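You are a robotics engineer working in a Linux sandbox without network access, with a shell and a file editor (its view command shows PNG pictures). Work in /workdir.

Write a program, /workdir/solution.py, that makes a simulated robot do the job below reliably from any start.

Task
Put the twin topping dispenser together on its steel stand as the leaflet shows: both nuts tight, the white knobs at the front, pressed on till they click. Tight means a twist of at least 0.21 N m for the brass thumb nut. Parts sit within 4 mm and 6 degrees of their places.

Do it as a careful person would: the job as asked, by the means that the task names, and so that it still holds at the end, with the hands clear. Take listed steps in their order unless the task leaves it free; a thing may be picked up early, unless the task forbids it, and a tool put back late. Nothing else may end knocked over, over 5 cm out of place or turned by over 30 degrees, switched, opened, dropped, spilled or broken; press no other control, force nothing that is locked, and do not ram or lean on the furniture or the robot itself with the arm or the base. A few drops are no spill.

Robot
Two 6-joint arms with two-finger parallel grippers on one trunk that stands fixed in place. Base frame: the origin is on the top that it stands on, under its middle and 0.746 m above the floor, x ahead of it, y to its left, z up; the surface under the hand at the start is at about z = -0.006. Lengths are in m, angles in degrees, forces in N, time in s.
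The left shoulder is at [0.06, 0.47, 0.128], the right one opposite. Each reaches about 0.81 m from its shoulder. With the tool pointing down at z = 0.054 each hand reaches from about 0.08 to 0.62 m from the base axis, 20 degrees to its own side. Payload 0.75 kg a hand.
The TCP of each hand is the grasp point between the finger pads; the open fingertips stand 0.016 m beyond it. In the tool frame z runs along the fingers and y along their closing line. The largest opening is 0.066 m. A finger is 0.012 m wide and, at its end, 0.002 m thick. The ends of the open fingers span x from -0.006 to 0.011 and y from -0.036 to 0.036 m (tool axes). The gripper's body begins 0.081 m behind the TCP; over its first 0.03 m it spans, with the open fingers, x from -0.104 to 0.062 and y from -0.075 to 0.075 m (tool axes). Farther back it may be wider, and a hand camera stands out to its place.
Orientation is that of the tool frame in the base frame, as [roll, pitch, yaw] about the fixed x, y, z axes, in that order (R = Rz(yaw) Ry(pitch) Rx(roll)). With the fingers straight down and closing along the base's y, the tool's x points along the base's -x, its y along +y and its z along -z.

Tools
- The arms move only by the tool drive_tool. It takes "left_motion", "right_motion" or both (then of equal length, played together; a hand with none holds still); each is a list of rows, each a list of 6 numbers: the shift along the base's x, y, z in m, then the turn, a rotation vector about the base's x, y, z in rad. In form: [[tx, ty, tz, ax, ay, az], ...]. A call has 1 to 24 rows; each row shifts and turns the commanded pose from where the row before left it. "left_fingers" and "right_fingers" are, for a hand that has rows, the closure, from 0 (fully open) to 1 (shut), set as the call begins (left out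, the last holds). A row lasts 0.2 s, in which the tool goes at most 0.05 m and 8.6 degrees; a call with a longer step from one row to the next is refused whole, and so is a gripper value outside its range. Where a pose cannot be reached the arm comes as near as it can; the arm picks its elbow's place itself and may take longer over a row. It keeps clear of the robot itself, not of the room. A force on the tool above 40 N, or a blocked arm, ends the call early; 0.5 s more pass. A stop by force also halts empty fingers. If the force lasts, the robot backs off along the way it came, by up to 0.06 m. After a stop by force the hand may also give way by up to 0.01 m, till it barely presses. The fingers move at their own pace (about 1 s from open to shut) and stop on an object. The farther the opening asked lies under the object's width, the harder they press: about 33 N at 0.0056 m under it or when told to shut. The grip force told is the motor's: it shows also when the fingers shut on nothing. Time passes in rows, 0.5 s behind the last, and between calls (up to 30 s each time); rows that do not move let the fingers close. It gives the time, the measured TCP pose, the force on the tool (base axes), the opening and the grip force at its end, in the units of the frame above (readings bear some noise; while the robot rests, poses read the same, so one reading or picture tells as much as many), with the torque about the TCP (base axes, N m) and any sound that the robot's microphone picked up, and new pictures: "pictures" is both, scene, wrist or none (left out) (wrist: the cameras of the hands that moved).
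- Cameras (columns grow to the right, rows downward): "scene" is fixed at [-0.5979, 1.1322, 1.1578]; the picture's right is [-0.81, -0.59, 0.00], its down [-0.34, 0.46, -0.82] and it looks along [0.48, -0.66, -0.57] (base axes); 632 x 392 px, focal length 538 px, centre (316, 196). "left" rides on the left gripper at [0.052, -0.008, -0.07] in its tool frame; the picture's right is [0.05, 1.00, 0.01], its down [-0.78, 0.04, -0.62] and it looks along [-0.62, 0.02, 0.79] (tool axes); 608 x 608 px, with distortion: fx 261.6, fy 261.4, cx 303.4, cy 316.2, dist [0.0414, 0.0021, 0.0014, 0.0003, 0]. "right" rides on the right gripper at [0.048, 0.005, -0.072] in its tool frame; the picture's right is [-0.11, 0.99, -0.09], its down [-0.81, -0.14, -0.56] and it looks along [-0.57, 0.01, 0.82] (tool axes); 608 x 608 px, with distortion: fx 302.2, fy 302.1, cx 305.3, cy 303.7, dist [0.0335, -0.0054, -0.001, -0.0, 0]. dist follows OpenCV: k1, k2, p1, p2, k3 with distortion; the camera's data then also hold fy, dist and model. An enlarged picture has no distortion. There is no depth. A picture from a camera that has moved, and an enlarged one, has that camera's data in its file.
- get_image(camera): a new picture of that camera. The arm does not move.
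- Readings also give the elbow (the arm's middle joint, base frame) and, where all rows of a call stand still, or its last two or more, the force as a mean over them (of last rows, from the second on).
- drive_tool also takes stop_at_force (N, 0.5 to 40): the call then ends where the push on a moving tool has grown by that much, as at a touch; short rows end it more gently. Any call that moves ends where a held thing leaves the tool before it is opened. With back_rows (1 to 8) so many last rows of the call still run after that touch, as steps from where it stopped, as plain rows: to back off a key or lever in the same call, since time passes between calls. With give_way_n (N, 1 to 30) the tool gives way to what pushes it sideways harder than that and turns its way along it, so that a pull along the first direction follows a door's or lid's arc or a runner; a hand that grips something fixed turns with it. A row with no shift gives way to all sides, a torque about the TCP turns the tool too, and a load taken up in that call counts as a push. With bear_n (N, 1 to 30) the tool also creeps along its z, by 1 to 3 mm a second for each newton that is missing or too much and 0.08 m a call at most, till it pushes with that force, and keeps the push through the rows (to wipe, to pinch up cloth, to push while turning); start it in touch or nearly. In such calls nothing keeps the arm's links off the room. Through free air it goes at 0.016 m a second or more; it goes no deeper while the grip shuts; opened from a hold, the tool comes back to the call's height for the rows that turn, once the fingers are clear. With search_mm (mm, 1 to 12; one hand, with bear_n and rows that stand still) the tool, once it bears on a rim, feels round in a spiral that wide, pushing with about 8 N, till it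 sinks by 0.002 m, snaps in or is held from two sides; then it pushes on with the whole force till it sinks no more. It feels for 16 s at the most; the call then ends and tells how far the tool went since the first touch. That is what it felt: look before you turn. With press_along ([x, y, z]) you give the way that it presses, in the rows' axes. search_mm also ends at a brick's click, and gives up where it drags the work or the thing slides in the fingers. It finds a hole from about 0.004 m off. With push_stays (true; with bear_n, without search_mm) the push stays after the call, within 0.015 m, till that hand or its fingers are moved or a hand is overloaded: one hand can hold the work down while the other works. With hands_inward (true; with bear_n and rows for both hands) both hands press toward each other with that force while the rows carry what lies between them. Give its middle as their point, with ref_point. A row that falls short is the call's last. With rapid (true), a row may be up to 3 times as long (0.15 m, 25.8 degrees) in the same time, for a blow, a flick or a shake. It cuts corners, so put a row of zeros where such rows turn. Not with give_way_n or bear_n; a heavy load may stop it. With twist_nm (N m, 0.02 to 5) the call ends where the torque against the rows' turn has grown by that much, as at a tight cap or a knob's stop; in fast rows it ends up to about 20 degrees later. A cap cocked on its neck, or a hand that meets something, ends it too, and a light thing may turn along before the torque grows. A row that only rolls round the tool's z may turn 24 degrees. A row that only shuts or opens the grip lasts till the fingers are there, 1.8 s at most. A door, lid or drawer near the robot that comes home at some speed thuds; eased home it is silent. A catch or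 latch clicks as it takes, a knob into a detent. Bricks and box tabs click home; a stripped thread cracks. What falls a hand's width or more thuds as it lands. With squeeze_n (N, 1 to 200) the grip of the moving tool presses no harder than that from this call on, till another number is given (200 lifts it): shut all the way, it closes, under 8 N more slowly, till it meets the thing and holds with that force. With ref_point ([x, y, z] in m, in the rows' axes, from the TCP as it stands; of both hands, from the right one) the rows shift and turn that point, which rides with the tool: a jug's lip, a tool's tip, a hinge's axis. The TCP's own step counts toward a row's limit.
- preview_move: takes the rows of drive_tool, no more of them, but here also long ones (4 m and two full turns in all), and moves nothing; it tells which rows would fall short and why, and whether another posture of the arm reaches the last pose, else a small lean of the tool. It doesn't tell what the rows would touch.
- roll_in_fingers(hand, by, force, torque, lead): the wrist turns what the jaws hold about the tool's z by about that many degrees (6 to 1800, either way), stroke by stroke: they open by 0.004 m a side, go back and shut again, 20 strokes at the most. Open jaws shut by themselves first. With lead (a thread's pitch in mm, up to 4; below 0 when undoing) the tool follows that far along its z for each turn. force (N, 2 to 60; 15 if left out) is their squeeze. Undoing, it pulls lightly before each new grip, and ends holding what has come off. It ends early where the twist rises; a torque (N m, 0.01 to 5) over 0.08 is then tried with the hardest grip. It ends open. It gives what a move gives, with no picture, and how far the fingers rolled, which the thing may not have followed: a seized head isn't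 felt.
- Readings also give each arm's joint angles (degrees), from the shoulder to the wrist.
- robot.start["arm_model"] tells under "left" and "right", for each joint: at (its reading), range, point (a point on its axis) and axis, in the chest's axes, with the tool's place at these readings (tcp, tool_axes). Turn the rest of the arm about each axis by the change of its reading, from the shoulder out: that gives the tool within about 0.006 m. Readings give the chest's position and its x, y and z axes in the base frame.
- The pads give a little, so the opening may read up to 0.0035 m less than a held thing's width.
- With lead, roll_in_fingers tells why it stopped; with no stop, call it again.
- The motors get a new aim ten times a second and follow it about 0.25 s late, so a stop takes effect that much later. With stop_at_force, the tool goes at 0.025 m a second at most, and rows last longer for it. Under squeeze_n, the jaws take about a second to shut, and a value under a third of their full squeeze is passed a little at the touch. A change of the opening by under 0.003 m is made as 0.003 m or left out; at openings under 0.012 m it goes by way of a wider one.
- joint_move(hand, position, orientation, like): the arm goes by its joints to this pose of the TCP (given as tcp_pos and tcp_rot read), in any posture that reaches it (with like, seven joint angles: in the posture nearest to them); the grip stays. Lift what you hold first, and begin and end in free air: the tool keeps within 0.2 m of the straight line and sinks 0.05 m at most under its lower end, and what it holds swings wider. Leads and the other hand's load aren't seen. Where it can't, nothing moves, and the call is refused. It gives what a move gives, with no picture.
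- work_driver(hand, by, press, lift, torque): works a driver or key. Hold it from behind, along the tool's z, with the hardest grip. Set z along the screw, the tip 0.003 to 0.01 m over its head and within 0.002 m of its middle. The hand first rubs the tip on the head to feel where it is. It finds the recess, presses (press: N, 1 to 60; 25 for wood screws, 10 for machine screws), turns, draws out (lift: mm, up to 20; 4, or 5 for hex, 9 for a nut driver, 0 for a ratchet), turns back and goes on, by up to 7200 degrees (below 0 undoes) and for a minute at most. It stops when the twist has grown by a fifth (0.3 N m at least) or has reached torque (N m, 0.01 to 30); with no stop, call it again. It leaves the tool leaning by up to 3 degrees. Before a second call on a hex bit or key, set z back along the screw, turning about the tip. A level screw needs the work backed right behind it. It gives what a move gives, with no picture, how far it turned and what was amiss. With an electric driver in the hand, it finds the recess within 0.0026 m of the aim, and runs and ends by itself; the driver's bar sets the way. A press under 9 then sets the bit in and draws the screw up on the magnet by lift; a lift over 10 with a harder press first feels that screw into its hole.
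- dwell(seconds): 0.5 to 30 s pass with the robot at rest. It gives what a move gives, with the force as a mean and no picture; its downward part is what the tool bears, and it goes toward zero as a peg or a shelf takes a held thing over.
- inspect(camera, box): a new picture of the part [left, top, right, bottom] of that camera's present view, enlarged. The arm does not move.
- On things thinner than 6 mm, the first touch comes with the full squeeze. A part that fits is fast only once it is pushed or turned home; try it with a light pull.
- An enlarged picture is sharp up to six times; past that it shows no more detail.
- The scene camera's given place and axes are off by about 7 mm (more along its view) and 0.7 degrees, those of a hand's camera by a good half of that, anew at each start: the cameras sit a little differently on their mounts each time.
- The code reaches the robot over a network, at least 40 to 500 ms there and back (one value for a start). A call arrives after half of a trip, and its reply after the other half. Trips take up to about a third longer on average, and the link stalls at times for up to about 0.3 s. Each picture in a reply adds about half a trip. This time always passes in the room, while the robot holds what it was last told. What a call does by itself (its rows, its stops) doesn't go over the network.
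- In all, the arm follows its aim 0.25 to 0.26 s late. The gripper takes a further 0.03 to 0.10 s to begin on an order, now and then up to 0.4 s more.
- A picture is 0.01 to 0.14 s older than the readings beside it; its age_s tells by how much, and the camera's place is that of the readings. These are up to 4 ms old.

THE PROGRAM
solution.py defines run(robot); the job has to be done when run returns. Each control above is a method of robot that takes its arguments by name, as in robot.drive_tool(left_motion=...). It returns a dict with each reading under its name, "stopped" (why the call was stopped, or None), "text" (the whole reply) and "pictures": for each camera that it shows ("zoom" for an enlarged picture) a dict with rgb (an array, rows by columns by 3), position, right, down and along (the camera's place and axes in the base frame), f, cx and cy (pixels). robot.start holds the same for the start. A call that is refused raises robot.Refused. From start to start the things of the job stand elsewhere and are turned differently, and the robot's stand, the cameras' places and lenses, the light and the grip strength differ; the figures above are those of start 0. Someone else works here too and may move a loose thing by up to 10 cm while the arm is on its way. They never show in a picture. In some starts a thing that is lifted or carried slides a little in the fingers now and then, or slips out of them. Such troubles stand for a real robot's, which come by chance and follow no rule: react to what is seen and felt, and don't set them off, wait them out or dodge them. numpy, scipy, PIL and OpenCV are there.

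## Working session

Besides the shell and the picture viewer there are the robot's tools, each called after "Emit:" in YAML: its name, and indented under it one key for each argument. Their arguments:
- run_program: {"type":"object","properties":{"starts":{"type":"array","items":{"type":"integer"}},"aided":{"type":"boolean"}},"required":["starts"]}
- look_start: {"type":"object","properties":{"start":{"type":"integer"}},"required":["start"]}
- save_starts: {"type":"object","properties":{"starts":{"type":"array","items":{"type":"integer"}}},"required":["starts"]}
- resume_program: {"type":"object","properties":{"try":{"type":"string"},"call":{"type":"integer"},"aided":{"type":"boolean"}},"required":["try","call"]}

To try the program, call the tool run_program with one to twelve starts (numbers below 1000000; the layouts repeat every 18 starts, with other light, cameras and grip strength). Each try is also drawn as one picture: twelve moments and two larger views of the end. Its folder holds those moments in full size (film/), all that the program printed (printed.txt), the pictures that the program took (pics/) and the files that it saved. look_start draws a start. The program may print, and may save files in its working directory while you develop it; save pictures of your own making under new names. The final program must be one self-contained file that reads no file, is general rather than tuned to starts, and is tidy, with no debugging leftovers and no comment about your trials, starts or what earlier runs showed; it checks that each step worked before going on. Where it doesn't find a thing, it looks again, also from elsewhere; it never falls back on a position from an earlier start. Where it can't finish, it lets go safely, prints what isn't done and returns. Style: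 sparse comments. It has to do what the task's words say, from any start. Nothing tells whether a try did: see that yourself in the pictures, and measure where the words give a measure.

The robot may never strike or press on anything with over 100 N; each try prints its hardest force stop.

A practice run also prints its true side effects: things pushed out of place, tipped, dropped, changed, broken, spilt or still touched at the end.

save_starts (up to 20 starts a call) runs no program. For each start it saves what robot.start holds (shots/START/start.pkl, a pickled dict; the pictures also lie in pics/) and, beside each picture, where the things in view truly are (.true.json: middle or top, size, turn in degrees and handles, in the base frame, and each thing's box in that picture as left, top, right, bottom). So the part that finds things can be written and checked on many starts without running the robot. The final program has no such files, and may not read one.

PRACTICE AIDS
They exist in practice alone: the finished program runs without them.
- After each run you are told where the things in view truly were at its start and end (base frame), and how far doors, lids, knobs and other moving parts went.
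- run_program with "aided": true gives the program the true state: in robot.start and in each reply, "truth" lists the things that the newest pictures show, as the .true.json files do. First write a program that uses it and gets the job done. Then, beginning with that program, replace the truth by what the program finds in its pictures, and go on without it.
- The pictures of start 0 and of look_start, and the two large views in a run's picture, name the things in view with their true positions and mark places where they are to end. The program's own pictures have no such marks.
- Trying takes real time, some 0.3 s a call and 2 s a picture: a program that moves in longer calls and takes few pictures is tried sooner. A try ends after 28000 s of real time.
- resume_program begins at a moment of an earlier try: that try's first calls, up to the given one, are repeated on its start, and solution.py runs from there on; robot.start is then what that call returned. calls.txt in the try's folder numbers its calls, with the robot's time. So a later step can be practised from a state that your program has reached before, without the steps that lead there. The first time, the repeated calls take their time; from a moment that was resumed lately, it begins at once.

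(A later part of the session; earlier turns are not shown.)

```bash
cd /workdir; cat src/65_plan.py; cat dev/x_dev.py dev/x_full.py dev/go.sh build.py
```

```text
# ---------------------------------------------------------------- choosing grips and viewpoints

# where the pads meet a part, the angle of the closing line to its y, its width there, how far
# from the fingertips it lies, and how much less that grip is liked
HOLDS = {"dish": [((0, y, 15), 90, 56, 8, abs(y) / 15) for y in (0, -28, 28, -55, 55)]
         + [((x, y, 14), 90, 3, 8, 4 + abs(y) / 15) for x in (-26.5, 26.5) for y in (0, -45, 45)]
         + [((0, y, 14), 0, 3, 8, 8) for y in (-83.5, 83.5)],
         "bridge": [((0, 0, 4), 90, 56, 9, 0)],
         "nut": [((0, 0, 10), across, 30, 7, 0) for across in range(0, 180, 20)],
         "chute": [((0, 0, 38), 90, 46, 10, 0), ((0, 0, 40), 0, 56, 12, 0.5)],
         "wheel": [((-1, 0, 19), 0, 24.3, 9, 0), ((0, 0, 15), 90, 36, 7.5, 14)],
         "hopper": [((x, 0, 106), 0, 56, 12, abs(x) / 80) for x in (0, -24, 24)]
         + [((x, 0, 116), 90, 3, 10, 7) for x in (-46.5, 46.5)],
         "knob": [((-1, 0, 0), 0, 34.4, 8, 0), ((0, 0, 0), 90, 26, 9, 2)],
         "lid": [((0, 0, 21.5), 0, 12, 6.5, 0), ((0, 0, 21.5), 90, 37, 6.5, 0.3)]}
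HALF_TURN = [np.eye(4), turn(z=np.pi)]


class Grip:
    """A pose of the tool in a part's frame."""

    def __init__(self, shape, pose, width, cost):
        self.pose, self.width, self.cost = pose, width, cost
        points = apply(inv(pose), shape.points)
        self.depth = FINGERTIP - points[np.abs(points[:, 0]) < 0.025, 2].min()

    def opening(self, play):
        return min(self.width + play, OPENING)

    def backed(self, gap):
        """The pose drawn back till the fingertips are this far from the part."""
        return self.pose @ shift(z=-self.depth - gap)


@functools.lru_cache(maxsize=None)
def grips_of(kind, scale):
    shape, grips = shape_of(kind, scale), []
    for (point, across, width, depth, cost), flip, lean in itertools.product(HOLDS[kind], (0, 180), range(-70, 71, 10)):
        pose = (shift(*np.multiply(point, MM * scale)) @ turn(z=(across + flip) * DEG) @ turn(y=-lean * DEG) @ DOWN
                @ shift(0 if kind == "nut" else -2 * MM, 0, depth * scale * MM - FINGERTIP))
        hand = hand_bodies(pose, (width * scale + 4) * MM)
        if all(gap_between(piece, (shape, np.eye(4)), MM) > 0.8 * MM for piece in hand):
            grips.append(Grip(shape, pose, width * MM * scale, cost + (lean / 60) ** 2))
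    return grips


def same_poses(kind):
    """The turns of a part that make no difference in its seat."""
    if kind in ("wheel", "knob"):
        return [turn(x=angle * DEG) for angle in range(0, 360, 15)]
    return [turn(z=angle * DEG) for angle in range(0, 360, 20)] if kind == "nut" else HALF_TURN


def free_spots(rig, body, count=12):
    """Places on the table with room for a body, spread apart."""
    grid = level_grid(rig.table + 0.008, 0.02, (0.08, 0.52), (-0.48, 0.49)).reshape(-1, 3)
    room = np.full(len(grid), 0.07)
    for shape, pose in rig.fixtures + rig.rests + [(b.shape, b.placed) for b in rig.bodies if b is not body]:
        corners = apply(pose, shape.corners)
        sides = ConvexHull(corners[:, :2]).equations
        room = np.minimum(room, (grid[:, :2] @ sides[:, :2].T + sides[:, 2]).max(1) - norm(body.shape.high[:2]))
    chosen = []
    while len(chosen) < count and room.max() > 0.005:
        chosen.append(grid[np.argmax(room - 0.01 * norm(grid - [0.27, 0, 0]))])
        room[norm(grid - chosen[-1]) < 0.11] = 0
    return [spot[:2] for spot in chosen]


def interim_poses(rig, body):
    """Where a body can be put down to be taken anew."""
    height = rig.table - body.shape.low[2]
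    return [shift(*spot, height) @ turn(z=angle * DEG) for spot in free_spots(rig, body) for angle in range(0, 360, 30)]


def lifted(tool):
    """Tool poses drawn up from the table and a little back."""
    raised = tool.copy()
    raised[..., :3, 3] += 0.04 * unit(UP - tool[..., :3, 2])
    return raised


def levered(rig, body):
    """The pose into which a knob is levered out of its rest, if it is wedged lengthwise between the rails."""
    if body.kind == "knob" and rig.knob_rest:
        along, across, _ = apply(inv(body.pose), rig.knob_rest.pose[:3, 3])
        if 0.025 < abs(along) < 0.048 and abs(across) < 0.015:
            pivot = shift(np.sign(along) * body.shape.high[0], 0, body.shape.low[2])
            return shift(z=-2 * MM) @ body.pose @ pivot @ turn(y=np.sign(along) * 30 * DEG) @ inv(pivot)


def crowding(rig, arm, body, tools, width):
    """How tight the room is for a hand that works on a body in these poses; infinite if there is none."""
    skip, cost = (body, rig.other(arm)), 0
    for q in map(arm.readings, tools):
        fingers = rig.clearance(arm, q, width, skip, pieces=slice(2), enough=3 * MM)
        rest = rig.clearance(arm, q, width, skip, pieces=slice(2, 4), enough=20 * MM)
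        if fingers < 0.8 * MM or rest < 5 * MM or arm.kept_out(q, width):
            return np.inf
        cost = max(cost, 2 - fingers / (3 * MM) - rest / (20 * MM))
    return cost


Transfer = collections.namedtuple("Transfer", "arm grip pose")


def transfers(rig, body, seats, approach):
    """The cheapest chain of transfers that brings a body to one of the seats, and its cost."""
    grips = grips_of(body.kind, rig.scale)
    hands = list(itertools.product(rig.arms, grips))
    poses = np.array([body.placed] * 2 + seats + interim_poses(rig, body))
    count, seated = len(poses), slice(2, 2 + len(seats))
    tools = poses[:, None, None] @ [(g.pose, g.pose, g.backed(0.03)) for g in grips]
    tools = np.moveaxis(tools, 2, 0)
    tools[1] = lifted(tools[0])
    tools[1, seated] = approach @ tools[0, seated]
    freed = levered(rig, body)
    if freed is not None:
        tools[1, 0] = freed @ [g.pose for g in grips]
    costs = np.concatenate([arm.strain(tools).max(0) + [1 + g.cost / 2 for g in grips] for arm in rig.arms], 1)
    for failed in rig.setbacks:
        costs += np.tile(3 * np.exp(-np.sum(((tools[0] - failed) / [0.6, 0.6, 0.6, 0.025]) ** 2, (2, 3))), 2)
    if body.kind == "nut":
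        costs[seated, [g.pose[2, 2] > -0.999 for _, g in hands]] = np.inf
    if body.kind == "knob":
        levers = np.array([norm(apply(inv(seats[0]), arm.shoulder)[1:]) for arm, _ in hands])
        costs[seated] += 80 * np.maximum(levers - 0.47, 0) + [4 * (1 - g.pose[0, 2]) ** 2 for _, g in hands]
        by_ends = np.array([abs(g.pose[0, 1]) > 0.5 for _, g in hands])
        costs[seated, by_ends] = costs[0, ~by_ends & (freed is not None)] = np.inf
    # nodes: the body's pose, the end, the other poses, then each arm with each grip
    lengths = np.zeros((count + len(hands),) * 2)
    lengths[:count, count:] = np.where(costs < np.inf, costs, 0)
    lengths[count:, 2:count] = lengths[2:count, count:].T
    lengths[seated] = np.arange(len(lengths)) == 1

    @functools.lru_cache(maxsize=None)
    def extra(pose, hand):
        if pose == 1:
            return 0
        arm, grip = hands[hand - count]
        width = grip.opening(7 * MM if 0 < pose < seated.stop else 12 * MM)
        passed = [*poses[pose] @ [grip.pose, grip.backed(0.02)]] + ([] if pose or freed is None else [freed @ grip.pose])
        return crowding(rig, arm, body, passed, width)

    way, cost = lazy_shortest(csr_matrix(lengths), lambda *leg: extra(*sorted(leg)))
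    return [Transfer(*hands[hand - count], poses[pose]) for hand, pose in zip(way[1:-1:2], way[2::2])], cost


def resting_pose(rig, arm):
    """Where an arm can lay aside what it holds."""
    poses = np.array(interim_poses(rig, arm.held))
    tools = poses[:, None] @ [arm.grip.pose, arm.grip.backed(0.03)]
    costs = np.maximum(arm.strain(tools), arm.strain(lifted(tools))).max(1)
    for i in np.argsort(costs):
        if costs[i] < np.inf and crowding(rig, arm, arm.held, tools[i], arm.grip.opening(7 * MM)) < np.inf:
            return poses[i]
    raise Failed(f"there is no room to put a {arm.held.kind} down")


def steadying_grip(rig, arm, body, pushed):
    """The grip on a body that leaves the other arm room, both where it is and at the joint angles it pushes toward."""
    other, options = rig.other(arm), []
    for grip in grips_of(body.kind, rig.scale):
        tools = body.placed @ [grip.pose, grip.backed(0.03)]
        cost = arm.strain(tools).max() + grip.cost / 2 + 15 * (tools[0] - body.placed)[0, 3]
        if cost < np.inf:
            own = robot_bodies(arm, arm.readings(tools[0]), OPENING)
            now, ahead = (min(gap_between(a, b, 0.04) for a in own for b in robot_bodies(other, q, other.width))
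                          for q in (other.q, pushed))
            if now > 0.015:
                options.append((cost - 40 * ahead + crowding(rig, arm, body, tools, OPENING), grip))
    cost, grip = min(options, key=lambda option: option[0], default=(np.inf, None))
    return grip if cost < np.inf else None


def aimed(arm, eye, point):
    """The tool's pose that puts its camera at the eye, with the point in view clear of the fingers."""
    frames = []
    for sight, up in ((unit(point - eye), [0, 0, 1]), (unit(np.array([-0.2, 0, 1])), [-1, 0, 0])):
        side = unit(np.cross(up, sight))
        frames.append(np.c_[side, np.cross(sight, side), sight])
    tool = shift(*eye)
    tool[:3, :3] = frames[0] @ frames[1].T
    return tool @ shift(*-arm.mount[:3, 3])


def sights(rig, arm, point, distance, rises):
    """The directions from which an arm can look at a point of the table, each with its joint angles."""
    for bearing, rise in itertools.product(range(0, 360, 30), rises):
        sight = direction(bearing * DEG, rise * DEG)
        tool = aimed(arm, point + distance * sight, point)
        if arm.strain(tool) < np.inf and rig.clearance(arm, arm.readings(tool), skip=[rig.other(arm)]) >= 0.03:
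            yield sight, arm.readings(tool)


def viewpoints(rig, arm, bodies, spots, radius, count=2):
    """Joint angles from which an arm's camera sees most of these bodies around the spots, from differing sides."""
    middle, other, options = np.mean(spots, 0), rig.other(arm), []
    blockers = [(b.shape, b.placed) for b in rig.bodies] + robot_bodies(other, other.q, other.width)
    groups = []
    for body, spot in itertools.product(bodies, spots):
        points = apply(body.placed, body.shape.points)
        points = points[norm(points - spot) < radius]
        groups += [points[::len(points) // 70 + 1]] * bool(len(points))
    for bearing, rise in itertools.product(np.arange(30, 200, 15) * DEG * arm.out, np.array([12, 25, 40, 55]) * DEG):
        sight = direction(bearing, rise)
        for distance in (0.22, 0.27, 0.33):
            tool = aimed(arm, middle + distance * sight, middle)
            if arm.strain(tool) < np.inf and tool[2, 3] > 0.16 and rig.clearance(arm, arm.readings(tool), enough=0.04) > 0.035:
                seen = [np.mean(~hidden(middle + distance * sight, points, blockers)) + 0.02 for points in groups]
                options.append((np.exp(np.mean(np.log(seen))) / np.sqrt(distance), sight, arm.readings(tool)))
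                break
    chosen = []
    while options and len(chosen) < count:
        chosen.append(max(options, key=lambda o: o[0] * np.prod([norm(np.cross(o[1], c[1])) for c in chosen])))
    return [q for _, _, q in chosen[::-1]]
import resource,pickle,time,os,sys,traceback
np.set_printoptions(suppress=True,linewidth=200,precision=2,legacy='1.25')
class Tap:
    def __init__(s,robot,n=0): s.r=robot; s.start=robot.start; s.Refused=robot.Refused; s.n=n; s.log=[]
    def __getattr__(s,name):
        def f(**k):
            s.n+=1; r=getattr(s.r,name)(**k); s.log+=[(name,dict(k),r)]*(s.n<40)
            x=' | '.join(l for l in r['text'].split('\n') if l and not l.startswith(('left_','right_','left joints','right joints','chest','time','stops so far')))
            if x and name not in('get_image','inspect'): log('  >',name,x[:400])
            return r
        return f
def fmt(x):
    if isinstance(x,np.ndarray) and x.shape==(6,): return '['+' '.join(f'{v:.1f}' for v in x[:3]/MM)+' | '+' '.join(f'{v:.1f}' for v in x[3:]/DEG)+']'
    if isinstance(x,np.ndarray) and x.shape==(3,): return '['+' '.join(f'{v:.1f}' for v in (x/MM if abs(x).max()<.7 else x))+']'
    if isinstance(x,float): return f'{x:.3g}'
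    return str(x)
def log(*a):
    print(TAP.n,*map(fmt,a),file=open('log.txt','a') if isinstance(TAP,Tap) else None)
    if isinstance(TAP,Tap) and str(a[0]) in('DONE','ERROR','LOST','FAILED'): print(TAP.n,*map(fmt,a))
def show(tag,views,bodies,size=450):
    ims=[]
    if not views: return
    for v in views:
        im=(255*(v.rgb[...,::-1]/255.)**.7).astype(np.uint8); P=[Outline(v,b,JOB.bodies,gap=3).pixels for b in bodies]; im=np.ascontiguousarray(im)
        for j,px in enumerate(P):
            for p in px: cv2.circle(im,tuple((p*16).astype(int)),6,(0,255,255) if j else (255,0,255),-1,cv2.LINE_AA,4)
        ims.append(cv2.resize(im[::-1,::-1],(608,608)))
    cv2.imwrite(f'v{TAP.n:03d}_{tag}.jpg',np.hstack(ims),[1,92])
    dump(f'v{TAP.n:03d}_{tag}.pkl',views,bodies)
def state(j):
    return dict(rests=[(s.high,p) for s,p in j.rests],n=TAP.n,table=j.table,scale=j.scale,arms=[(a.errors,(a.lags,a.rising,a.aim),a.bracket) for a in j.arms],reply={k:v for k,v in j.reply.items() if k!='pictures'},
      bodies=[(b.kind,round(b.shape.high[1]/shape_of(b.kind,1.).high[1],4),b.pose if isinstance(b.holder,Arm) else b.placed,isinstance(b.holder,Arm) and b.holder.side) for b in j.bodies],last=j.last_seen,kr=j.knob_rest and (round(j.knob_rest.shape.high[0]/.06,3),j.knob_rest.pose),agree=[b.agreement for b in j.bodies],built={k:j.bodies.index(b) for k,b in j.built.items()})
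def dump(f,views,bodies): pickle.dump((state(JOB),[v.raw for v in views],[JOB.bodies.index(b) for b in bodies if b in JOB.bodies]),open(f,'wb'))
def restore(j,s):
    j.table,j.scale=s['table'],s['scale']; A={a.side:a for a in j.arms}; j.reply=s['reply']; j.bodies=[]
    for a,(e,l,b) in zip(j.arms,s['arms']): a.bracket=b; a.set_errors(e); a.lags,a.rising,a.aim=l[:3]; a.read(j.reply)
    for k,sc,p,h in s['bodies']:
        b=Body(k,shape_of(k,sc),p); j.bodies.append(b)
        if h: b.holder=A[h]; A[h].held=b; A[h].held_width=A[h].width; A[h].grip=Grip(b.shape,inv(b.pose),A[h].width,0)
    for b,x in zip(j.bodies,s.get('agree',[.5]*99)): b.agreement=x
    j.last_seen=s.get('last',{}); j.knob_rest=s.get('kr') and Body('rest',shape_of('rest',s['kr'][0]),s['kr'][1])
    j.rests=[(Shape([box(*h/MM)]),p) for h,p in s.get('rests',[])]
    j.built={k:j.bodies[i] for k,i in s['built'].items()}
    for k,b in j.built.items():
        if k[0]!='stand': b.hand_to(j.support(*k))
    j.lenses={a:View(j.robot.start['pictures'][a.side],a,j.arms,j.robot.start) for a in j.arms}
_vi=View.__init__
def _vinit(s,p,arm,arms,reply): _vi(s,p,arm,arms,reply); s.raw=(p,arm.side,{k:v for k,v in reply.items() if k!='pictures'})
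View.__init__=_vinit
def checkpoint(): pickle.dump(state(JOB),open(f'c{TAP.n}.pkl','wb')); log('checkpoint',round(time.time()-T0),'s cpu',round(time.process_time()),'MB',resource.getrusage(0).ru_maxrss//1024)
def begin(robot,resume=None):
    global TAP,JOB,T0
    T0=time.time(); TAP=Tap(robot)
    if robot.start.get('time',0)>1:
        d,n=resume; TAP.start=pickle.load(open(f'/workdir/runs/{d}/start.pkl','rb')); TAP.n=n
    pickle.dump(TAP.start,open('start.pkl','wb')); JOB=Job(TAP)
    if TAP.n:
        restore(JOB,pickle.load(open(f'/workdir/runs/{d}/c{n}.pkl','rb')))
    return JOB
def save_survey():
    L=[]
    for name,k,r in TAP.log:
        if name=='drive_tool': last=r
        if name=='get_image': L.append((k['camera'],r['pictures'][k['camera']],last))
    pickle.dump((TAP.start,L),open('log.pkl','wb'))
RESUME=None
def run(robot):
    job=begin(robot,RESUME)
    try:
        if not job.bodies: job.survey(); save_survey(); TAP.log=[]
        job.assemble(); log('DONE',job.faults)
    except Exception: log('ERROR',traceback.format_exc()[-260:])
    checkpoint()
#!/bin/bash
# go.sh [run call]
cd /workdir; if [ -n "$1" ]; then sed -i "1s/.*/RESUME=('$1',$2)/" dev/x_full.py; else sed -i "1s/.*/RESUME=None/" dev/x_full.py; fi
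python3 build.py dev/x_dev.py dev/x_full.py && python3 -m pyflakes dev/core.py 2>/dev/null | grep -v "'log'\|'show'\|'checkpoint'"; python3 -c "import ast;ast.parse(open('solution.py').read())"
import glob,sys,os
os.chdir('/workdir')
src='\n\n'.join(open(f).read() for f in sorted(glob.glob('src/*.py')))
open('dev/core.py','w').write(src)
if len(sys.argv)>1:
    open('solution.py','w').write(src if sys.argv[1]=='final' else src+'\n\n'+'\n\n'.join(open(f).read() for f in sys.argv[1:]))
```

```bash
cd /workdir; for s in 10 11; do echo == $s; awk '/== knob/{f=1} f' runs/037_start$s/log.txt | cut -c1-220 | head -70; done
```

```text
== 10
664 == knob 1 left 0 lean 50 0.0348 [-73.0, 14.0, 103.0, 61.0, 49.0, 61.0]
668 look [-1.2 0.0 -0.6 | 0.0 0.0 -2.1] 0.531
668 bore 0.992 1
668 checkpoint 1854 s cpu 104 MB 480
668 == knob 1 left 0 lean 50 0.0348 [-73.0, 14.0, 103.0, 61.0, 49.0, 61.0]
670 look [2.6 0.3 0.0 | -0.0 0.0 0.5] 0.652
670 bore 0.993 -1
673 look [-0.5 -0.0 0.6 | -0.0 0.0 0.0] 0.602
676 trim 2 [-0.6 0.7 -0.0] [0.4 0.4 -1.2 | 0.2 0.4 -0.2]
680 trim 3 [0.2 0.0 -0.0] [-0.4 -0.0 -1.0 | 0.3 0.4 -0.0]
681 width 0.0331 0.0348 [-0.4 -0.1 -1.0 | 0.3 0.4 -0.1]
683 held [-0.0 -0.2 -0.7 | -0.0 0.1 -0.3] 0.655
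692 measure [1.0 -1.5 -4.1 | -0.1 -1.7 0.7] [-0.3 -0.3 -0.3 | 0.0 -0.0 -0.5] [0.64, 0.77, 0.65, 0.67, 0.61, 0.54]
697 slide 1.5 [-7.2 1.2 1.9]
698 slide 1.5 [-4.2 1.0 1.2]
699 slide 2 [-1.2 0.7 1.9]
702 measure [-0.1 0.3 0.1 | 0.0 -0.1 0.3] [0.3 -0.3 -0.2 | -0.0 -0.0 0.3] [0.82, 0.66, 0.25, 0.09]
702 on [-44.2 1.7 53.9]
703 push 12 17.8 [-10.6, -6.3, 2.3] [-43.7 1.8 55.6] False
704 push 16 17.8 [-17.8, -1.7, 1.8] [-42.9 2.1 56.4] False
706 push 19 17.8 [-15.9, -3.9, 1.7] [-42.0 2.3 57.8] False
708   > drive_tool stopped in row 4 (left hand): the arm was blocked; the commanded pose is now the measured one
708 push 22 17.8 [-0.8, 1.6, -1.2] [-42.4 0.7 59.6] False
710   > drive_tool stopped in row 3 (left hand): the arm was blocked; the commanded pose is now the measured one
710 push 25 17.8 [-1.1, -1.6, 0.4] [-41.9 -1.0 61.9] False
712   > drive_tool stopped in row 3 (left hand): the arm was blocked; the commanded pose is now the measured one
712 push 28 17.8 [-1.2, 1.1, -0.1] [-42.0 0.1 60.4] False
714   > drive_tool stopped in row 3 (left hand): the arm was blocked; the commanded pose is now the measured one
714 push 32 17.8 [-0.6, -0.8, 0.1] [-42.1 -0.6 61.0] False
716   > drive_tool stopped in row 3 (left hand): the arm was blocked; the commanded pose is now the measured one
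716 push 35 17.8 [-0.3, -2.3, 1.2] [-41.9 0.0 60.5] False
717 FAILED a knob does not click
717 checkpoint 2052 s cpu 109 MB 480
719 FAILED there is no room to put a knob down
719 checkpoint 2061 s cpu 109 MB 480
719 FAILED there is no room to put a knob down
719 checkpoint 2062 s cpu 109 MB 480
719 FAILED there is no room to put a knob down
719 checkpoint 2062 s cpu 109 MB 480
719 FAILED there is no room to put a knob down
719 checkpoint 2062 s cpu 109 MB 480
719 FAILED there is no room to put a knob down
719 checkpoint 2062 s cpu 110 MB 480
719 FAILED there is no room to put a knob down
719 checkpoint 2062 s cpu 110 MB 480
719 FAILED there is no room to put a knob down
719 checkpoint 2062 s cpu 110 MB 480
719 ERROR  call last):
  File "solution.py", line 2110, in run
    job.assemble(); log('DONE',job.faults)
    ~~~~~~~~~~~~^^
  File "solution.py", line 2016, in assemble
    raise Failed(f"too many tries with a {kinds[0]}")
<run_path>.Failed: too many tries with a knob

719 checkpoint 2062 s cpu 110 MB 480
== 11
563 == knob -1 left 0 lean 50 0.0366 [-77.0, 17.0, 99.0, 63.0, 54.0, 45.0]
568 look [0.9 0.1 -0.1 | 0.0 0.0 0.4] 0.683
568 bore 0.993 -1
571 look [-0.5 -0.4 0.3 | -0.0 0.0 -0.1] 0.688
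574 trim 2 [0.2 0.5 -0.1] [-0.1 -0.2 -1.2 | 0.2 -0.0 -0.1]
577 trim 2 [0.6 -0.5 -0.1] [-0.5 -0.5 0.2 | -0.1 -0.0 -0.3]
578 width 0.035 0.0366 [-0.4 -0.3 0.3 | -0.1 -0.1 -0.3]
580 held [-0.2 -0.8 -0.0 | 0.0 0.1 -0.1] 0.716
589 measure [0.6 -0.4 -0.4 | 0.1 -0.4 0.3] [0.1 0.4 0.3 | -0.0 0.0 -0.2] [0.71, 0.71, 0.67, 0.7, 0.62, 0.61]
595 slide 1.5 [-5.9 0.4 2.8]
596 slide 1.5 [-1.3 0.5 2.4]
599 measure [0.0 -0.3 -0.2 | -0.0 0.2 0.1] [0.4 0.9 0.7 | -0.1 0.1 -0.2] [0.8, 0.71, 0.34, 0.06]
599 on [-44.2 -0.2 53.0]
600 push 12 15.5 [-11.1, -5.8, 1.1] [-44.5 1.3 59.4] False
602 push 16 15.5 [-15.7, -2.8, 1.6] [-43.0 1.3 61.0] False
604   > drive_tool stopped in row 4 (left hand): the arm was blocked; the commanded pose is now the measured one
604 push 19 15.5 [-1.2, 1.4, -1.1] [-45.4 -0.1 61.2] False
606   > drive_tool stopped in row 3 (left hand): the arm was blocked; the commanded pose is now the measured one
606 push 22 15.5 [-1.4, 2.1, -1.6] [-45.3 0.2 61.3] False
608   > drive_tool stopped in row 3 (left hand): the arm was blocked; the commanded pose is now the measured one
608 push 25 15.5 [-1.2, 0.8, -0.9] [-45.5 0.1 61.3] False
610   > drive_tool stopped in row 3 (left hand): the arm was blocked; the commanded pose is now the measured one
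610 push 28 15.5 [-0.8, 2.1, -1.0] [-45.5 0.2 61.2] False
612   > drive_tool stopped in row 3 (left hand): the arm was blocked; the commanded pose is now the measured one
612 push 32 15.5 [-0.6, -1.2, 0.1] [-44.9 0.5 61.9] False
614   > drive_tool stopped in row 3 (left hand): the arm was blocked; the commanded pose is now the measured one
614 push 35 15.5 [-0.3, -0.3, -0.5] [-45.0 -0.1 61.6] False
615 FAILED a knob does not click
615 checkpoint 1911 s cpu 98 MB 496
617 FAILED there is no room to put a knob down
617 checkpoint 1920 s cpu 98 MB 496
617 FAILED there is no room to put a knob down
617 checkpoint 1920 s cpu 99 MB 496
617 FAILED there is no room to put a knob down
617 checkpoint 1920 s cpu 99 MB 496
617 FAILED there is no room to put a knob down
617 checkpoint 1920 s cpu 99 MB 496
617 FAILED there is no room to put a knob down
617 checkpoint 1920 s cpu 99 MB 496
617 FAILED there is no room to put a knob down
617 checkpoint 1920 s cpu 99 MB 496
617 FAILED there is no room to put a knob down
617 checkpoint 1920 s cpu 99 MB 496
617 FAILED there is no room to put a knob down
617 checkpoint 1920 s cpu 99 MB 496
617 ERROR  call last):
  File "solution.py", line 2110, in run
    job.assemble(); log('DONE',job.faults)
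    ~~~~~~~~~~~~^^
  File "solution.py", line 2016, in assemble
    raise Failed(f"too many tries with a {kinds[0]}")
<run_path>.Failed: too many tries with a knob

617 checkpoint 1920 s cpu 99 MB 496
```

```bash
cd /workdir; for d in runs/033_start{0,1,5,7} runs/037_start{4,8,9}; do echo == $d; awk '/== knob/{f=1} f' $d/log.txt | grep -E "== knob| on |push|width|seated|heard|snap" | cut -c1-150 | awk '/== lid/{exit} {print}' | head -40; done 2>&1 | grep -v "^.* width 0.0[01]" | head -120
```

```text
== runs/033_start0
593 == knob 1 left 0 lean 40 0.0369 [-74.0, 13.0, 109.0, 84.0, 35.0, 19.0]
598 == knob 1 left 0 lean 40 0.0369 [-74.0, 13.0, 109.0, 84.0, 35.0, 19.0]
613 width 0.035 0.0369 [-0.3 0.7 -0.6 | 0.1 -0.2 -0.2]
633 on [-45.1 0.5 52.2]
643 width 0.0595 0.0601 [-0.6 0.2 -2.0 | -0.5 -0.3 0.1]
644 push 12 15.1 [-12.9, 0.9, -0.5] [-47.7 0.8 54.8] False
646 push 16 15.1 [-15.3, -2.0, 1.4] [-47.2 0.5 55.2] False
648   > drive_tool heard: snap | stopped in row 4 (left hand): the arm was blocked; the commanded pose is now the measured one
648 push 19 15.1 [-0.5, 3.4, -1.1] [-47.4 1.5 54.3] True
654 seated [1.0 3.0 2.0 | -0.9 1.7 -0.1] 0.688
654 == knob 1 right 0 lean 60 0.0369 [83.0, 32.0, 80.0, -67.0, 78.0, 83.0]
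665 width 0.0358 0.0369 [0.5 -0.4 1.8 | -0.1 -0.4 0.3]
668   > drive_tool heard: thud, thud
687 on [-43.0 -2.6 49.9]
695 width 0 0.00322 [-0.6 -0.0 -1.5 | 0.2 0.3 -0.2]
696 push 12 16.6 [-15.7, -8.2, 3.4] [-46.1 -2.4 53.6] False
697 push 16 16.6 [-20.2, -6.4, 5.0] [-45.7 -2.5 54.3] False
699 push 19 16.6 [-1.4, -5.7, -1.2] [-43.0 -3.3 57.9] False
701 push 22 16.6 [-1.1, -5.4, -1.6] [-41.8 -1.1 58.2] False
703 push 25 16.6 [0.2, -3.5, -1.2] [-38.5 -2.3 55.6] False
705 push 28 16.6 [-1.4, -5.8, -0.5] [-37.8 -1.9 55.8] False
707 push 32 16.6 [-2.0, -4.6, -0.5] [-37.4 -1.7 56.3] False
709 push 35 16.6 [-0.3, -2.4, 0.0] [-37.3 -1.5 56.0] False
== runs/033_start1
586 == knob 1 left 0 lean 50 0.0346 [-74.0, 8.0, 114.0, 61.0, 54.0, 51.0]
598 width 0.0327 0.0346 [-0.4 0.5 0.7 | 0.1 -0.1 -0.1]
620 on [-44.9 1.1 52.6]
621 push 12 19.3 [-8.4, -4.4, -0.4] [-43.9 1.5 52.8] False
622 push 16 19.3 [-11.5, -5.7, -0.2] [-43.4 1.8 53.3] False
623 push 19 19.3 [-14.4, -6.4, 0.4] [-42.7 1.8 54.2] False
625   > drive_tool heard: snap
625 push 22 19.3 [-15.2, -7.9, 2.4] [-40.9 1.7 55.7] True
630 seated [1.0 -0.1 0.1 | -2.3 -0.2 0.3] 0.714
630 == knob -1 left 1 lean 30 0.0346 [-99.0, 10.0, 130.0, 45.0, 38.0, 69.0]
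641 width 0.0327 0.0346 [-0.2 0.4 0.4 | 0.0 -0.3 -0.1]
651 == knob -1 right 0 lean 40 0.0346 [74.0, 29.0, 75.0, -43.0, 65.0, 80.0]
665 width 0.0327 0.0346 [0.3 0.7 0.8 | 0.1 -0.1 -0.2]
686 on [-45.4 -1.6 53.1]
695 push 12 16.3 [-10.4, -3.2, -2.9] [-45.6 -2.0 52.9] False
696 push 16 16.3 [-13.5, 4.0, -0.6] [-45.5 -1.9 53.4] False
698 push 19 16.3 [-18.0, -3.2, -2.2] [-45.3 -2.0 53.6] False
700 push 22 16.3 [1.2, 7.2, 0.8] [-46.1 -1.0 52.3] False
702   > drive_tool heard: snap | stopped in row 3 (right hand): the arm was blocked; the commanded pose is now the measured one
702 push 25 16.3 [1.6, 8.5, 2.7] [-44.6 0.5 51.5] True
708 seated [0.9 0.6 -1.1 | 3.8 -0.5 -1.7] 0.68
720 width 0.0393 0.0372 [-0.0 -0.3 -0.6 | -0.3 0.3 0.3]
750 seated [-0.5 -0.6 0.1 | -0.6 0.2 0.2] 0.693
827 seated [0.7 4.3 0.2 | 1.0 1.4 -0.9] 0.394
834 width 0.0393 0.0372 [-0.4 -0.6 0.4 | -0.1 0.1 0.1]
898 seated [0.6 0.6 -0.2 | -0.4 0.0 0.1] 0.728
== runs/033_start5
588 == knob 1 left 0 lean 40 0.0334 [-79.0, -1.0, 128.0, 81.0, 36.0, 15.0]
603 width 0.0315 0.0334 [-0.9 -0.3 0.7 | -0.4 -0.2 0.3]
626 on [-45.4 -0.1 52.7]
627 push 12 18.4 [-11.6, -0.9, 1.9] [-42.0 0.5 51.6] False
628 push 16 18.4 [-13.8, -3.4, 1.4] [-41.5 1.1 51.6] False
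629   > drive_tool heard: snap
629 push 19 18.4 [-17.5, -0.7, 2.3] [-40.5 1.6 52.4] True
634 seated [-2.7 0.0 -0.1 | 0.1 -0.0 -0.7] 0.707
634 == knob -1 left 1 lean 40 0.0334 [-36.0, 39.0, 80.0, -49.0, 44.0, -96.0]
639 == knob -1 left 0 lean 50 0.0334 [-84.0, 22.0, 95.0, 64.0, 57.0, 41.0]
647 width 0.0318 0.0334 [-0.6 0.3 0.8 | -0.0 -0.0 0.1]
670 on [-45.3 -1.8 52.3]
682 width 0.0535 0.0544 [0.4 -0.5 3.2 | 0.8 -0.5 -0.1]
683 push 12 14.8 [-11.8, -2.3, 1.2] [-43.0 -1.5 50.7] False
685 push 16 14.8 [-14.8, -5.1, 1.7] [-42.6 -1.2 50.6] False
687 push 19 14.8 [-0.3, 0.3, -0.9] [-44.2 -1.3 49.9] False
689   > drive_tool heard: snap | stopped in row 3 (left hand): the arm was blocked; the commanded pose is now the measured one
689 push 22 14.8 [-0.4, 0.3, -0.2] [-42.6 -1.7 50.5] True
695 seated [-1.0 -0.6 0.9 | -0.9 0.0 1.8] 0.576
707 width 0.0377 0.0359 [0.3 -0.5 -0.0 | -0.2 0.2 0.3]
732 seated [0.8 0.1 -0.1 | -0.5 0.1 0.2] 0.712
764 seated [-1.5 -0.8 -0.3 | 0.2 -0.1 0.2] 0.78
== runs/033_start7
510 == knob 1 left 0 lean 50 0.0342 [-77.0, 19.0, 100.0, 73.0, 42.0, 43.0]
520 width 0.0325 0.0342 [0.0 -0.5 0.9 | -0.1 0.1 0.1]
541 on [-44.9 0.2 52.6]
548 width 0.055 0.0557 [0.4 0.1 -0.6 | -0.1 -0.1 -0.0]
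549 push 12 15.9 [-13.2, 5.9, 1.2] [-44.2 0.8 51.8] False
551 push 16 15.9 [-17.2, 4.3, 1.4] [-44.1 1.0 51.9] False
553   > drive_tool heard: snap | stopped in row 4 (left hand): the arm was blocked; the commanded pose is now the measured one
553 push 19 15.9 [0.1, -0.5, -0.3] [-43.0 0.4 52.3] True
559 seated [-0.9 1.0 1.3 | -1.7 -0.3 0.1] 0.632
559 == knob -1 left 1 lean 20 0.0342 [-78.0, 22.0, 105.0, -3.0, 71.0, -16.0]
570 width 0.0323 0.0342 [0.4 0.2 0.3 | -0.2 -0.3 0.3]
578 == knob -1 right 0 lean 40 0.0342 [72.0, 15.0, 96.0, -42.0, 72.0, 87.0]
591 width 0.0323 0.0342 [0.1 -0.0 -0.8 | -0.2 0.7 -0.2]
615 on [-45.7 -1.3 52.1]
616 push 12 19.7 [-11.0, -1.9, 2.4] [-44.9 -1.1 51.4] False
617 push 16 19.7 [-14.9, 3.1, 3.6] [-44.6 -1.3 51.4] False
618 push 19 19.7 [-18.6, -2.9, 3.0] [-44.3 -1.2 51.5] False
620 push 22 19.7 [-19.6, -0.7, 4.6] [-42.8 -1.5 52.6] False
622   > drive_tool heard: snap
622 push 25 19.7 [-19.7, 4.7, 6.0] [-39.0 -1.9 53.6] True
627 seated [-1.8 0.1 0.1 | 1.2 0.2 -0.5] 0.686
667 seated [-0.7 -1.6 -0.7 | 0.4 0.0 0.1] 0.789
677 width 0.0387 0.0368 [2.1 -1.2 1.4 | -0.4 -0.1 0.0]
703 seated [0.9 -0.5 0.3 | -0.1 0.3 -0.3] 0.599
== runs/037_start4
558 == knob -1 left 1 lean 30 0.0263 [-3.0, 32.0, 89.0, 1.0, 88.0, -4.0]
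572 width 0.0257 0.0263 [0.1 -0.0 -0.8 | -0.3 -0.1 -0.0]
585 == knob -1 left 0 lean 50 0.0348 [-76.0, 31.0, 75.0, 54.0, 77.0, -88.0]
600 width 0.033 0.0348 [0.3 0.3 -2.0 | -0.1 -0.2 0.1]
620 on [-44.6 -0.6 51.8]
621 push 12 16.5 [-11.8, -1.0, 2.9] [-44.5 -0.3 52.4] False
622 push 16 16.5 [-17.0, 0.3, 3.2] [-44.2 -0.1 52.4] False
623   > drive_tool heard: snap
623 push 19 16.5 [-17.4, 2.3, 4.0] [-43.4 -0.0 53.0] True
628 seated [-0.5 0.6 -0.5 | 0.0 -0.5 -0.4] 0.713 0.702
630 seated [0.2 0.0 -0.2 | 0.2 -0.1 -0.2] 0.653 0.644
630 == knob 1 left 1 lean 20 0.0263 [2.0, 24.0, 100.0, -8.0, 73.0, -26.0]
642 width 0.0257 0.0263 [-0.6 -0.4 0.2 | -0.4 -0.6 0.1]
655 == knob 1 left 0 lean 40 0.0348 [-63.0, -2.0, 124.0, 61.0, 27.0, 56.0]
668 == knob 1 left 0 lean 40 0.0348 [-63.0, -2.0, 124.0, 61.0, 27.0, 56.0]
678 width 0.0337 0.0348 [-0.4 1.2 -0.6 | 0.3 0.1 -0.2]
701 on [-45.3 0.9 52.6]
702 push 12 21.4 [-12.4, -1.2, 2.9] [-44.3 1.3 54.0] False
703 push 16 21.4 [-14.2, -1.9, 3.0] [-43.6 1.1 54.6] False
704   > drive_tool heard: snap
```

```bash
cd /workdir; cat src/32_parts.py src/35_robot.py; cat dev/offline.py; ls runs/037_start10 | grep -v "^v\|^c"; ls runs/037_start10/film
```

```text
# ---------------------------------------------------------------- the dispenser's parts, in mm
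# In a part's frame x runs from front to back, y along the bridge and z up.

ALONG_X = turn(y=np.pi / 2)
POST_Y, POST_TOP, STUD_TOP, WINDOW_Y = 125, 105, 125, 50


def wall(*rings):
    """A closed wall from the rings along which the corners of its cross section run."""
    rings = np.array(rings, float)
    return [Solid(rings[:, i - 1], rings[:, i]) for i in range(rings.shape[1])]


def bar(length, y, z, radius):
    """A bar along x with rounded edges."""
    ends = (rounded(np.ptp(z) / 2, np.ptp(span(y)) / 2, end, radius) for end in span(length))
    return Solid(*ends).moved(shift(0, np.mean(span(y)) * MM, np.mean(z) * MM) @ ALONG_X)


def stand_solids():
    across = turn(z=np.pi / 2)
    plate = [bar(56.7, 139.6, (0, 12.6), 3.1), bar(136.5, 59.8, (0, 12.6), 3.1).moved(across)]
    ribs = paired(bar(69.6, (29.7, 33.6), (11, 16.8), 0.6).moved(across), bar(23.7, (86.5, 90.3), (11, 16.8), 0.6))
    post = [rod(7, (12, 103.4), POST_Y), Solid(circle(7, 103.4, POST_Y), circle(5.8, POST_TOP, POST_Y))]
    stud = [rod(3.95, (POST_TOP, 124), POST_Y), Solid(circle(3.95, 124, POST_Y), circle(2.9, STUD_TOP, POST_Y))]
    return plate + ribs + paired(*post, *stud), []


def dish_solids():
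    def ring(inset, z):
        return rounded(28 - inset, 85 - inset, z, 8.5 - inset)

    foot = [ring(3.2 - 3 * np.sin(angle), 3 - 3 * np.cos(angle)) for angle in np.linspace(0, np.pi / 2, 5)]
    return [Solid(ring(2.3, 0.5), ring(2.3, 3))] + wall(*foot, ring(0.2, 19.8), ring(2.7, 19.8), ring(3.4, 0)), []


def bridge_solids():
    z = (0.15, 7.85)
    holes = [hole(4.6, end, facing, y) for y in (-POST_Y, POST_Y) for end, facing in zip(z, (-1, 1))]
    return [box(15.6, 31.4, z)] + paired(box((15.6, 27.9), 139.7, z), box(15.6, (68.6, 139.7), z)), holes


def nut_solids():
    solids = [rod(14.8, (4, 15.2)), Solid(circle(14.8, 15.2), circle(14, 16)), rod(9, (0, 4))]
    return solids, [hole(4.3, 16, 1), hole(4.3, 0, -1)]


def notched_tube(z, beside_notch):
    return paired(box(23, (25, 28), z), box((20, 23), (6.8, 25), z), box((20, 23), (-25, -6.8), z),
                  box((20, 23), 6.8, beside_notch))


def chute_solids():
    floor = paired(box(20, (15, 25), (24, 27)), box((12, 20), 15, (24, 27)))
    spout = paired(box(15, (15, 18), (0, 24)), box((12, 15), 15, (0, 24)))
    return notched_tube((24, 54), (24, 46.5)) + floor + spout, []


def wheel_solids():
    paddles = [box(1, 22.5, 18).moved(turn(z=k * np.pi / 3)) for k in range(3)]
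    shaft = [rod(6, (-44.5, 26)), Solid(circle(4.6, -46), circle(6, -44.5)), rod(9.9, 18)]
    return [s.moved(ALONG_X) for s in shaft + paddles], []


def hopper_solids():
    tabs = paired(box(20, (28.5, 31.5), (0, 18)), box((23.5, 26.5), (11, 25), (0, 18)),
                  box((23.5, 26.5), (-25, -11), (0, 18)))
    funnel = wall(rectangle(23, 28, 36), rectangle(48, 28, 66), rectangle(45, 25, 66), rectangle(20, 25, 36))
    top = paired(box(48, (25, 28), (66, 125)), box((45, 48), 25, (66, 125)))
    return notched_tube((10, 36), (15.5, 36)) + tabs + funnel + top, []


def knob_solids():
    solids = [rod(17.2, (-11, 13)), Solid(circle(15.2, -13), circle(17.2, -11))]
    return [s.moved(ALONG_X) for s in solids], [hole(7.75, 13, 1, T=ALONG_X)]


def lid_solids():
    return [box(43.7, 23.7, (0, 8)), box(49, 29, (8, 12)), box(18.5, 6, (12, 28))], []


def rest_solids():
    return [box(60, 20, (0, 5))] + paired(box((19.5, 23.5), 20, (5, 9)), box((48.5, 52.5), 20, (5, 9))), []


def leaflet_solids():
    return [Solid(rectangle((-94, -91), 205, 0), rectangle((55, 58), 205, 259)), box((-91, 94), 205, (-2, -1))], []


SOLIDS = {"stand": stand_solids, "dish": dish_solids, "bridge": bridge_solids, "nut": nut_solids,
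          "chute": chute_solids, "wheel": wheel_solids, "hopper": hopper_solids, "knob": knob_solids,
          "lid": lid_solids, "rest": rest_solids, "leaflet": leaflet_solids}
ROUND_ABOUT = {"nut": (0, 0, 1), "knob": (1, 0, 0)}


@functools.lru_cache(maxsize=64)
def shape_of(kind, scale):
    return Shape(*SOLIDS[kind](), scale)
FINGER = Shape([Solid(rectangle((-3, 6.3), (0, 2), 16), rectangle((-18, 26), (1, 19), -39)),
                Solid(rectangle((-18, 28), (1, 21), -39), rectangle((-21, 31), (1.5, 24), -48)),
                box((-21, 30), (1.5, 25), (-82, -48))])
PALM = Shape([box((-24, 28), 76, (-114, -80)), box((25, 66), 18, (-102, -76)), box(24, 28, (-215, -114)),
              box((-106, -20), 36, (-148, -100))])
LINK = Shape([box(28, 32, (-30, 325))])
FOOT = Shape([box((-200, 105), 108, (-10, 20)), rod(75, (20, 170))])
# where the robot will not take a hand
KEEP_OUT = Shape([rod(118, (-10, 94)), rod(62, (94, 140))])
POLE = Shape([rod(54, (-10, 40)), Solid(circle(48, 40), circle(38, 92)),
              Solid(rectangle((-25, 22), 22, 92), rectangle((-330, -130), 30, 800))])


def robot_bodies(arm, joints, width):
    """Shapes and poses of the fingers, the palm, the forearm and the upper arm."""
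    upper, fore, _, tool = (arm.foot @ T for T in arm.frames(joints + arm.offsets))
    return hand_bodies(tool, width) + [(LINK, fore), (LINK, upper)]


def hand_bodies(tool, width):
    return [(FINGER, tool @ shift(y=width / 2)), (FINGER, tool @ np.diag([1, -1, 1, 1]) @ shift(y=width / 2)), (PALM, tool)]


def robot_mask(view):
    """Where the camera's own fingers fill its picture."""
    mask = np.zeros(view.rgb.shape[:2], np.uint8)
    for shape, pose in hand_bodies(view.tools[view.arm], view.widths[view.arm])[:2]:
        points = apply(pose, shape.points)
        pixels = view.project(points[(points - view.eye) @ view.pose[:3, 2] > 0.01])
        cv2.fillConvexPoly(mask, cv2.convexHull(pixels.astype(np.int32)), 1)
    grow = 2 * int(0.014 * view.focal[0]) + 1
    return cv2.dilate(mask, np.ones((grow, grow), np.uint8))
import sys; sys.path.insert(0,'/workdir/dev')
from data import *; import core
exec(open('/workdir/dev/x_dev.py').read(),core.__dict__); from core import *
def job_of(d):
    rig,V=load(d); st=pickle.load(open(f'/workdir/runs/{d}/log.pkl','rb'))[0]; core.TAP=NS(n=0); j=core.JOB=Job(NS(start=st)); j.table=rig.table
    for a,b in zip(j.arms,rig.arms): a.set_errors(b.errors); a.q=a.posture(*PARKED)
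    j.scale,F=pickle.load(open(f'/workdir/runs/{d}/found.pkl','rb')); j.bodies=[Body(k,shape_of(k,j.scale),p) for k,p in F]; j.built['stand',0]=j.bodies[0]
    return j
def shot(d,n):
    d='/workdir/runs/'+d; s,raw,ids=pickle.load(open(glob.glob(f'{d}/v{n:03d}*.pkl')[0],'rb')); core.TAP=NS(n=0); j=core.JOB=Job(NS(start=pickle.load(open(d+'/start.pkl','rb')))); restore(j,s); A={a.side:a for a in j.arms}
    return j,[View(p,A[h],j.arms,r) for p,h,r in raw],[j.bodies[i] for i in ids]
def overlay(job,v,bodies,k=2,crop=(0,1,0,1),gamma=.55):
    im=(255*(v.rgb[...,::-1]/255.)**gamma).astype(np.uint8); im=cv2.resize(im,None,fx=k,fy=k,interpolation=cv2.INTER_CUBIC)
    for j,b in enumerate(bodies):
        for p in Outline(v,b,job.bodies,gap=5).pixels: cv2.circle(im,tuple((((p+.5)*k-.5)*16).astype(int)),12,(0,255,255) if j else (255,0,255),-1,cv2.LINE_AA,4)
    h=im.shape[0]; return im[::-1,::-1][int(h*crop[0]):int(h*crop[1]),int(h*crop[2]):int(h*crop[3])]
def at(d,n):
    d='/workdir/runs/'+d; core.TAP=NS(n=0); j=core.JOB=Job(NS(start=pickle.load(open(d+'/start.pkl','rb')))); restore(j,pickle.load(open(f'{d}/c{n}.pkl','rb'))); return j
def why(j,b,pose=None):
    pose=b.placed if pose is None else pose
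    for a in j.arms:
        for g in grips_of(b.kind,j.scale):
            T=pose@g.pose; s=[float(a.strain(x)) for x in (T,shift(z=.05)@T,pose@g.backed(.03))]
            if s[0]<np.inf:
                q=a.readings(T); R=robot_bodies(a,q,g.opening(.012))
                G=sorted((round(gap_between(r,(o.shape,o.placed),.02)*1e3),i,o.kind) for i,r in enumerate(R[:4]) for o in j.bodies if o is not b)
                print(a.side,round(np.arccos(-T[2,2])/DEG),round(g.width*1e3),np.round(s,1),(q/DEG).round(),[x for x in G if x[0]<20][:3],a.kept_out(q,g.opening(.012)))
film
film.png
log.pkl
log.txt
pics
printed.txt
solution.py
start.pkl
00_0s.png
01_42s.png
02_127s.png
03_177s.png
04_252s.png
05_351s.png
06_542s.png
07_749s.png
08_927s.png
09_1093s.png
10_1353s.png
11_1548s.png
```

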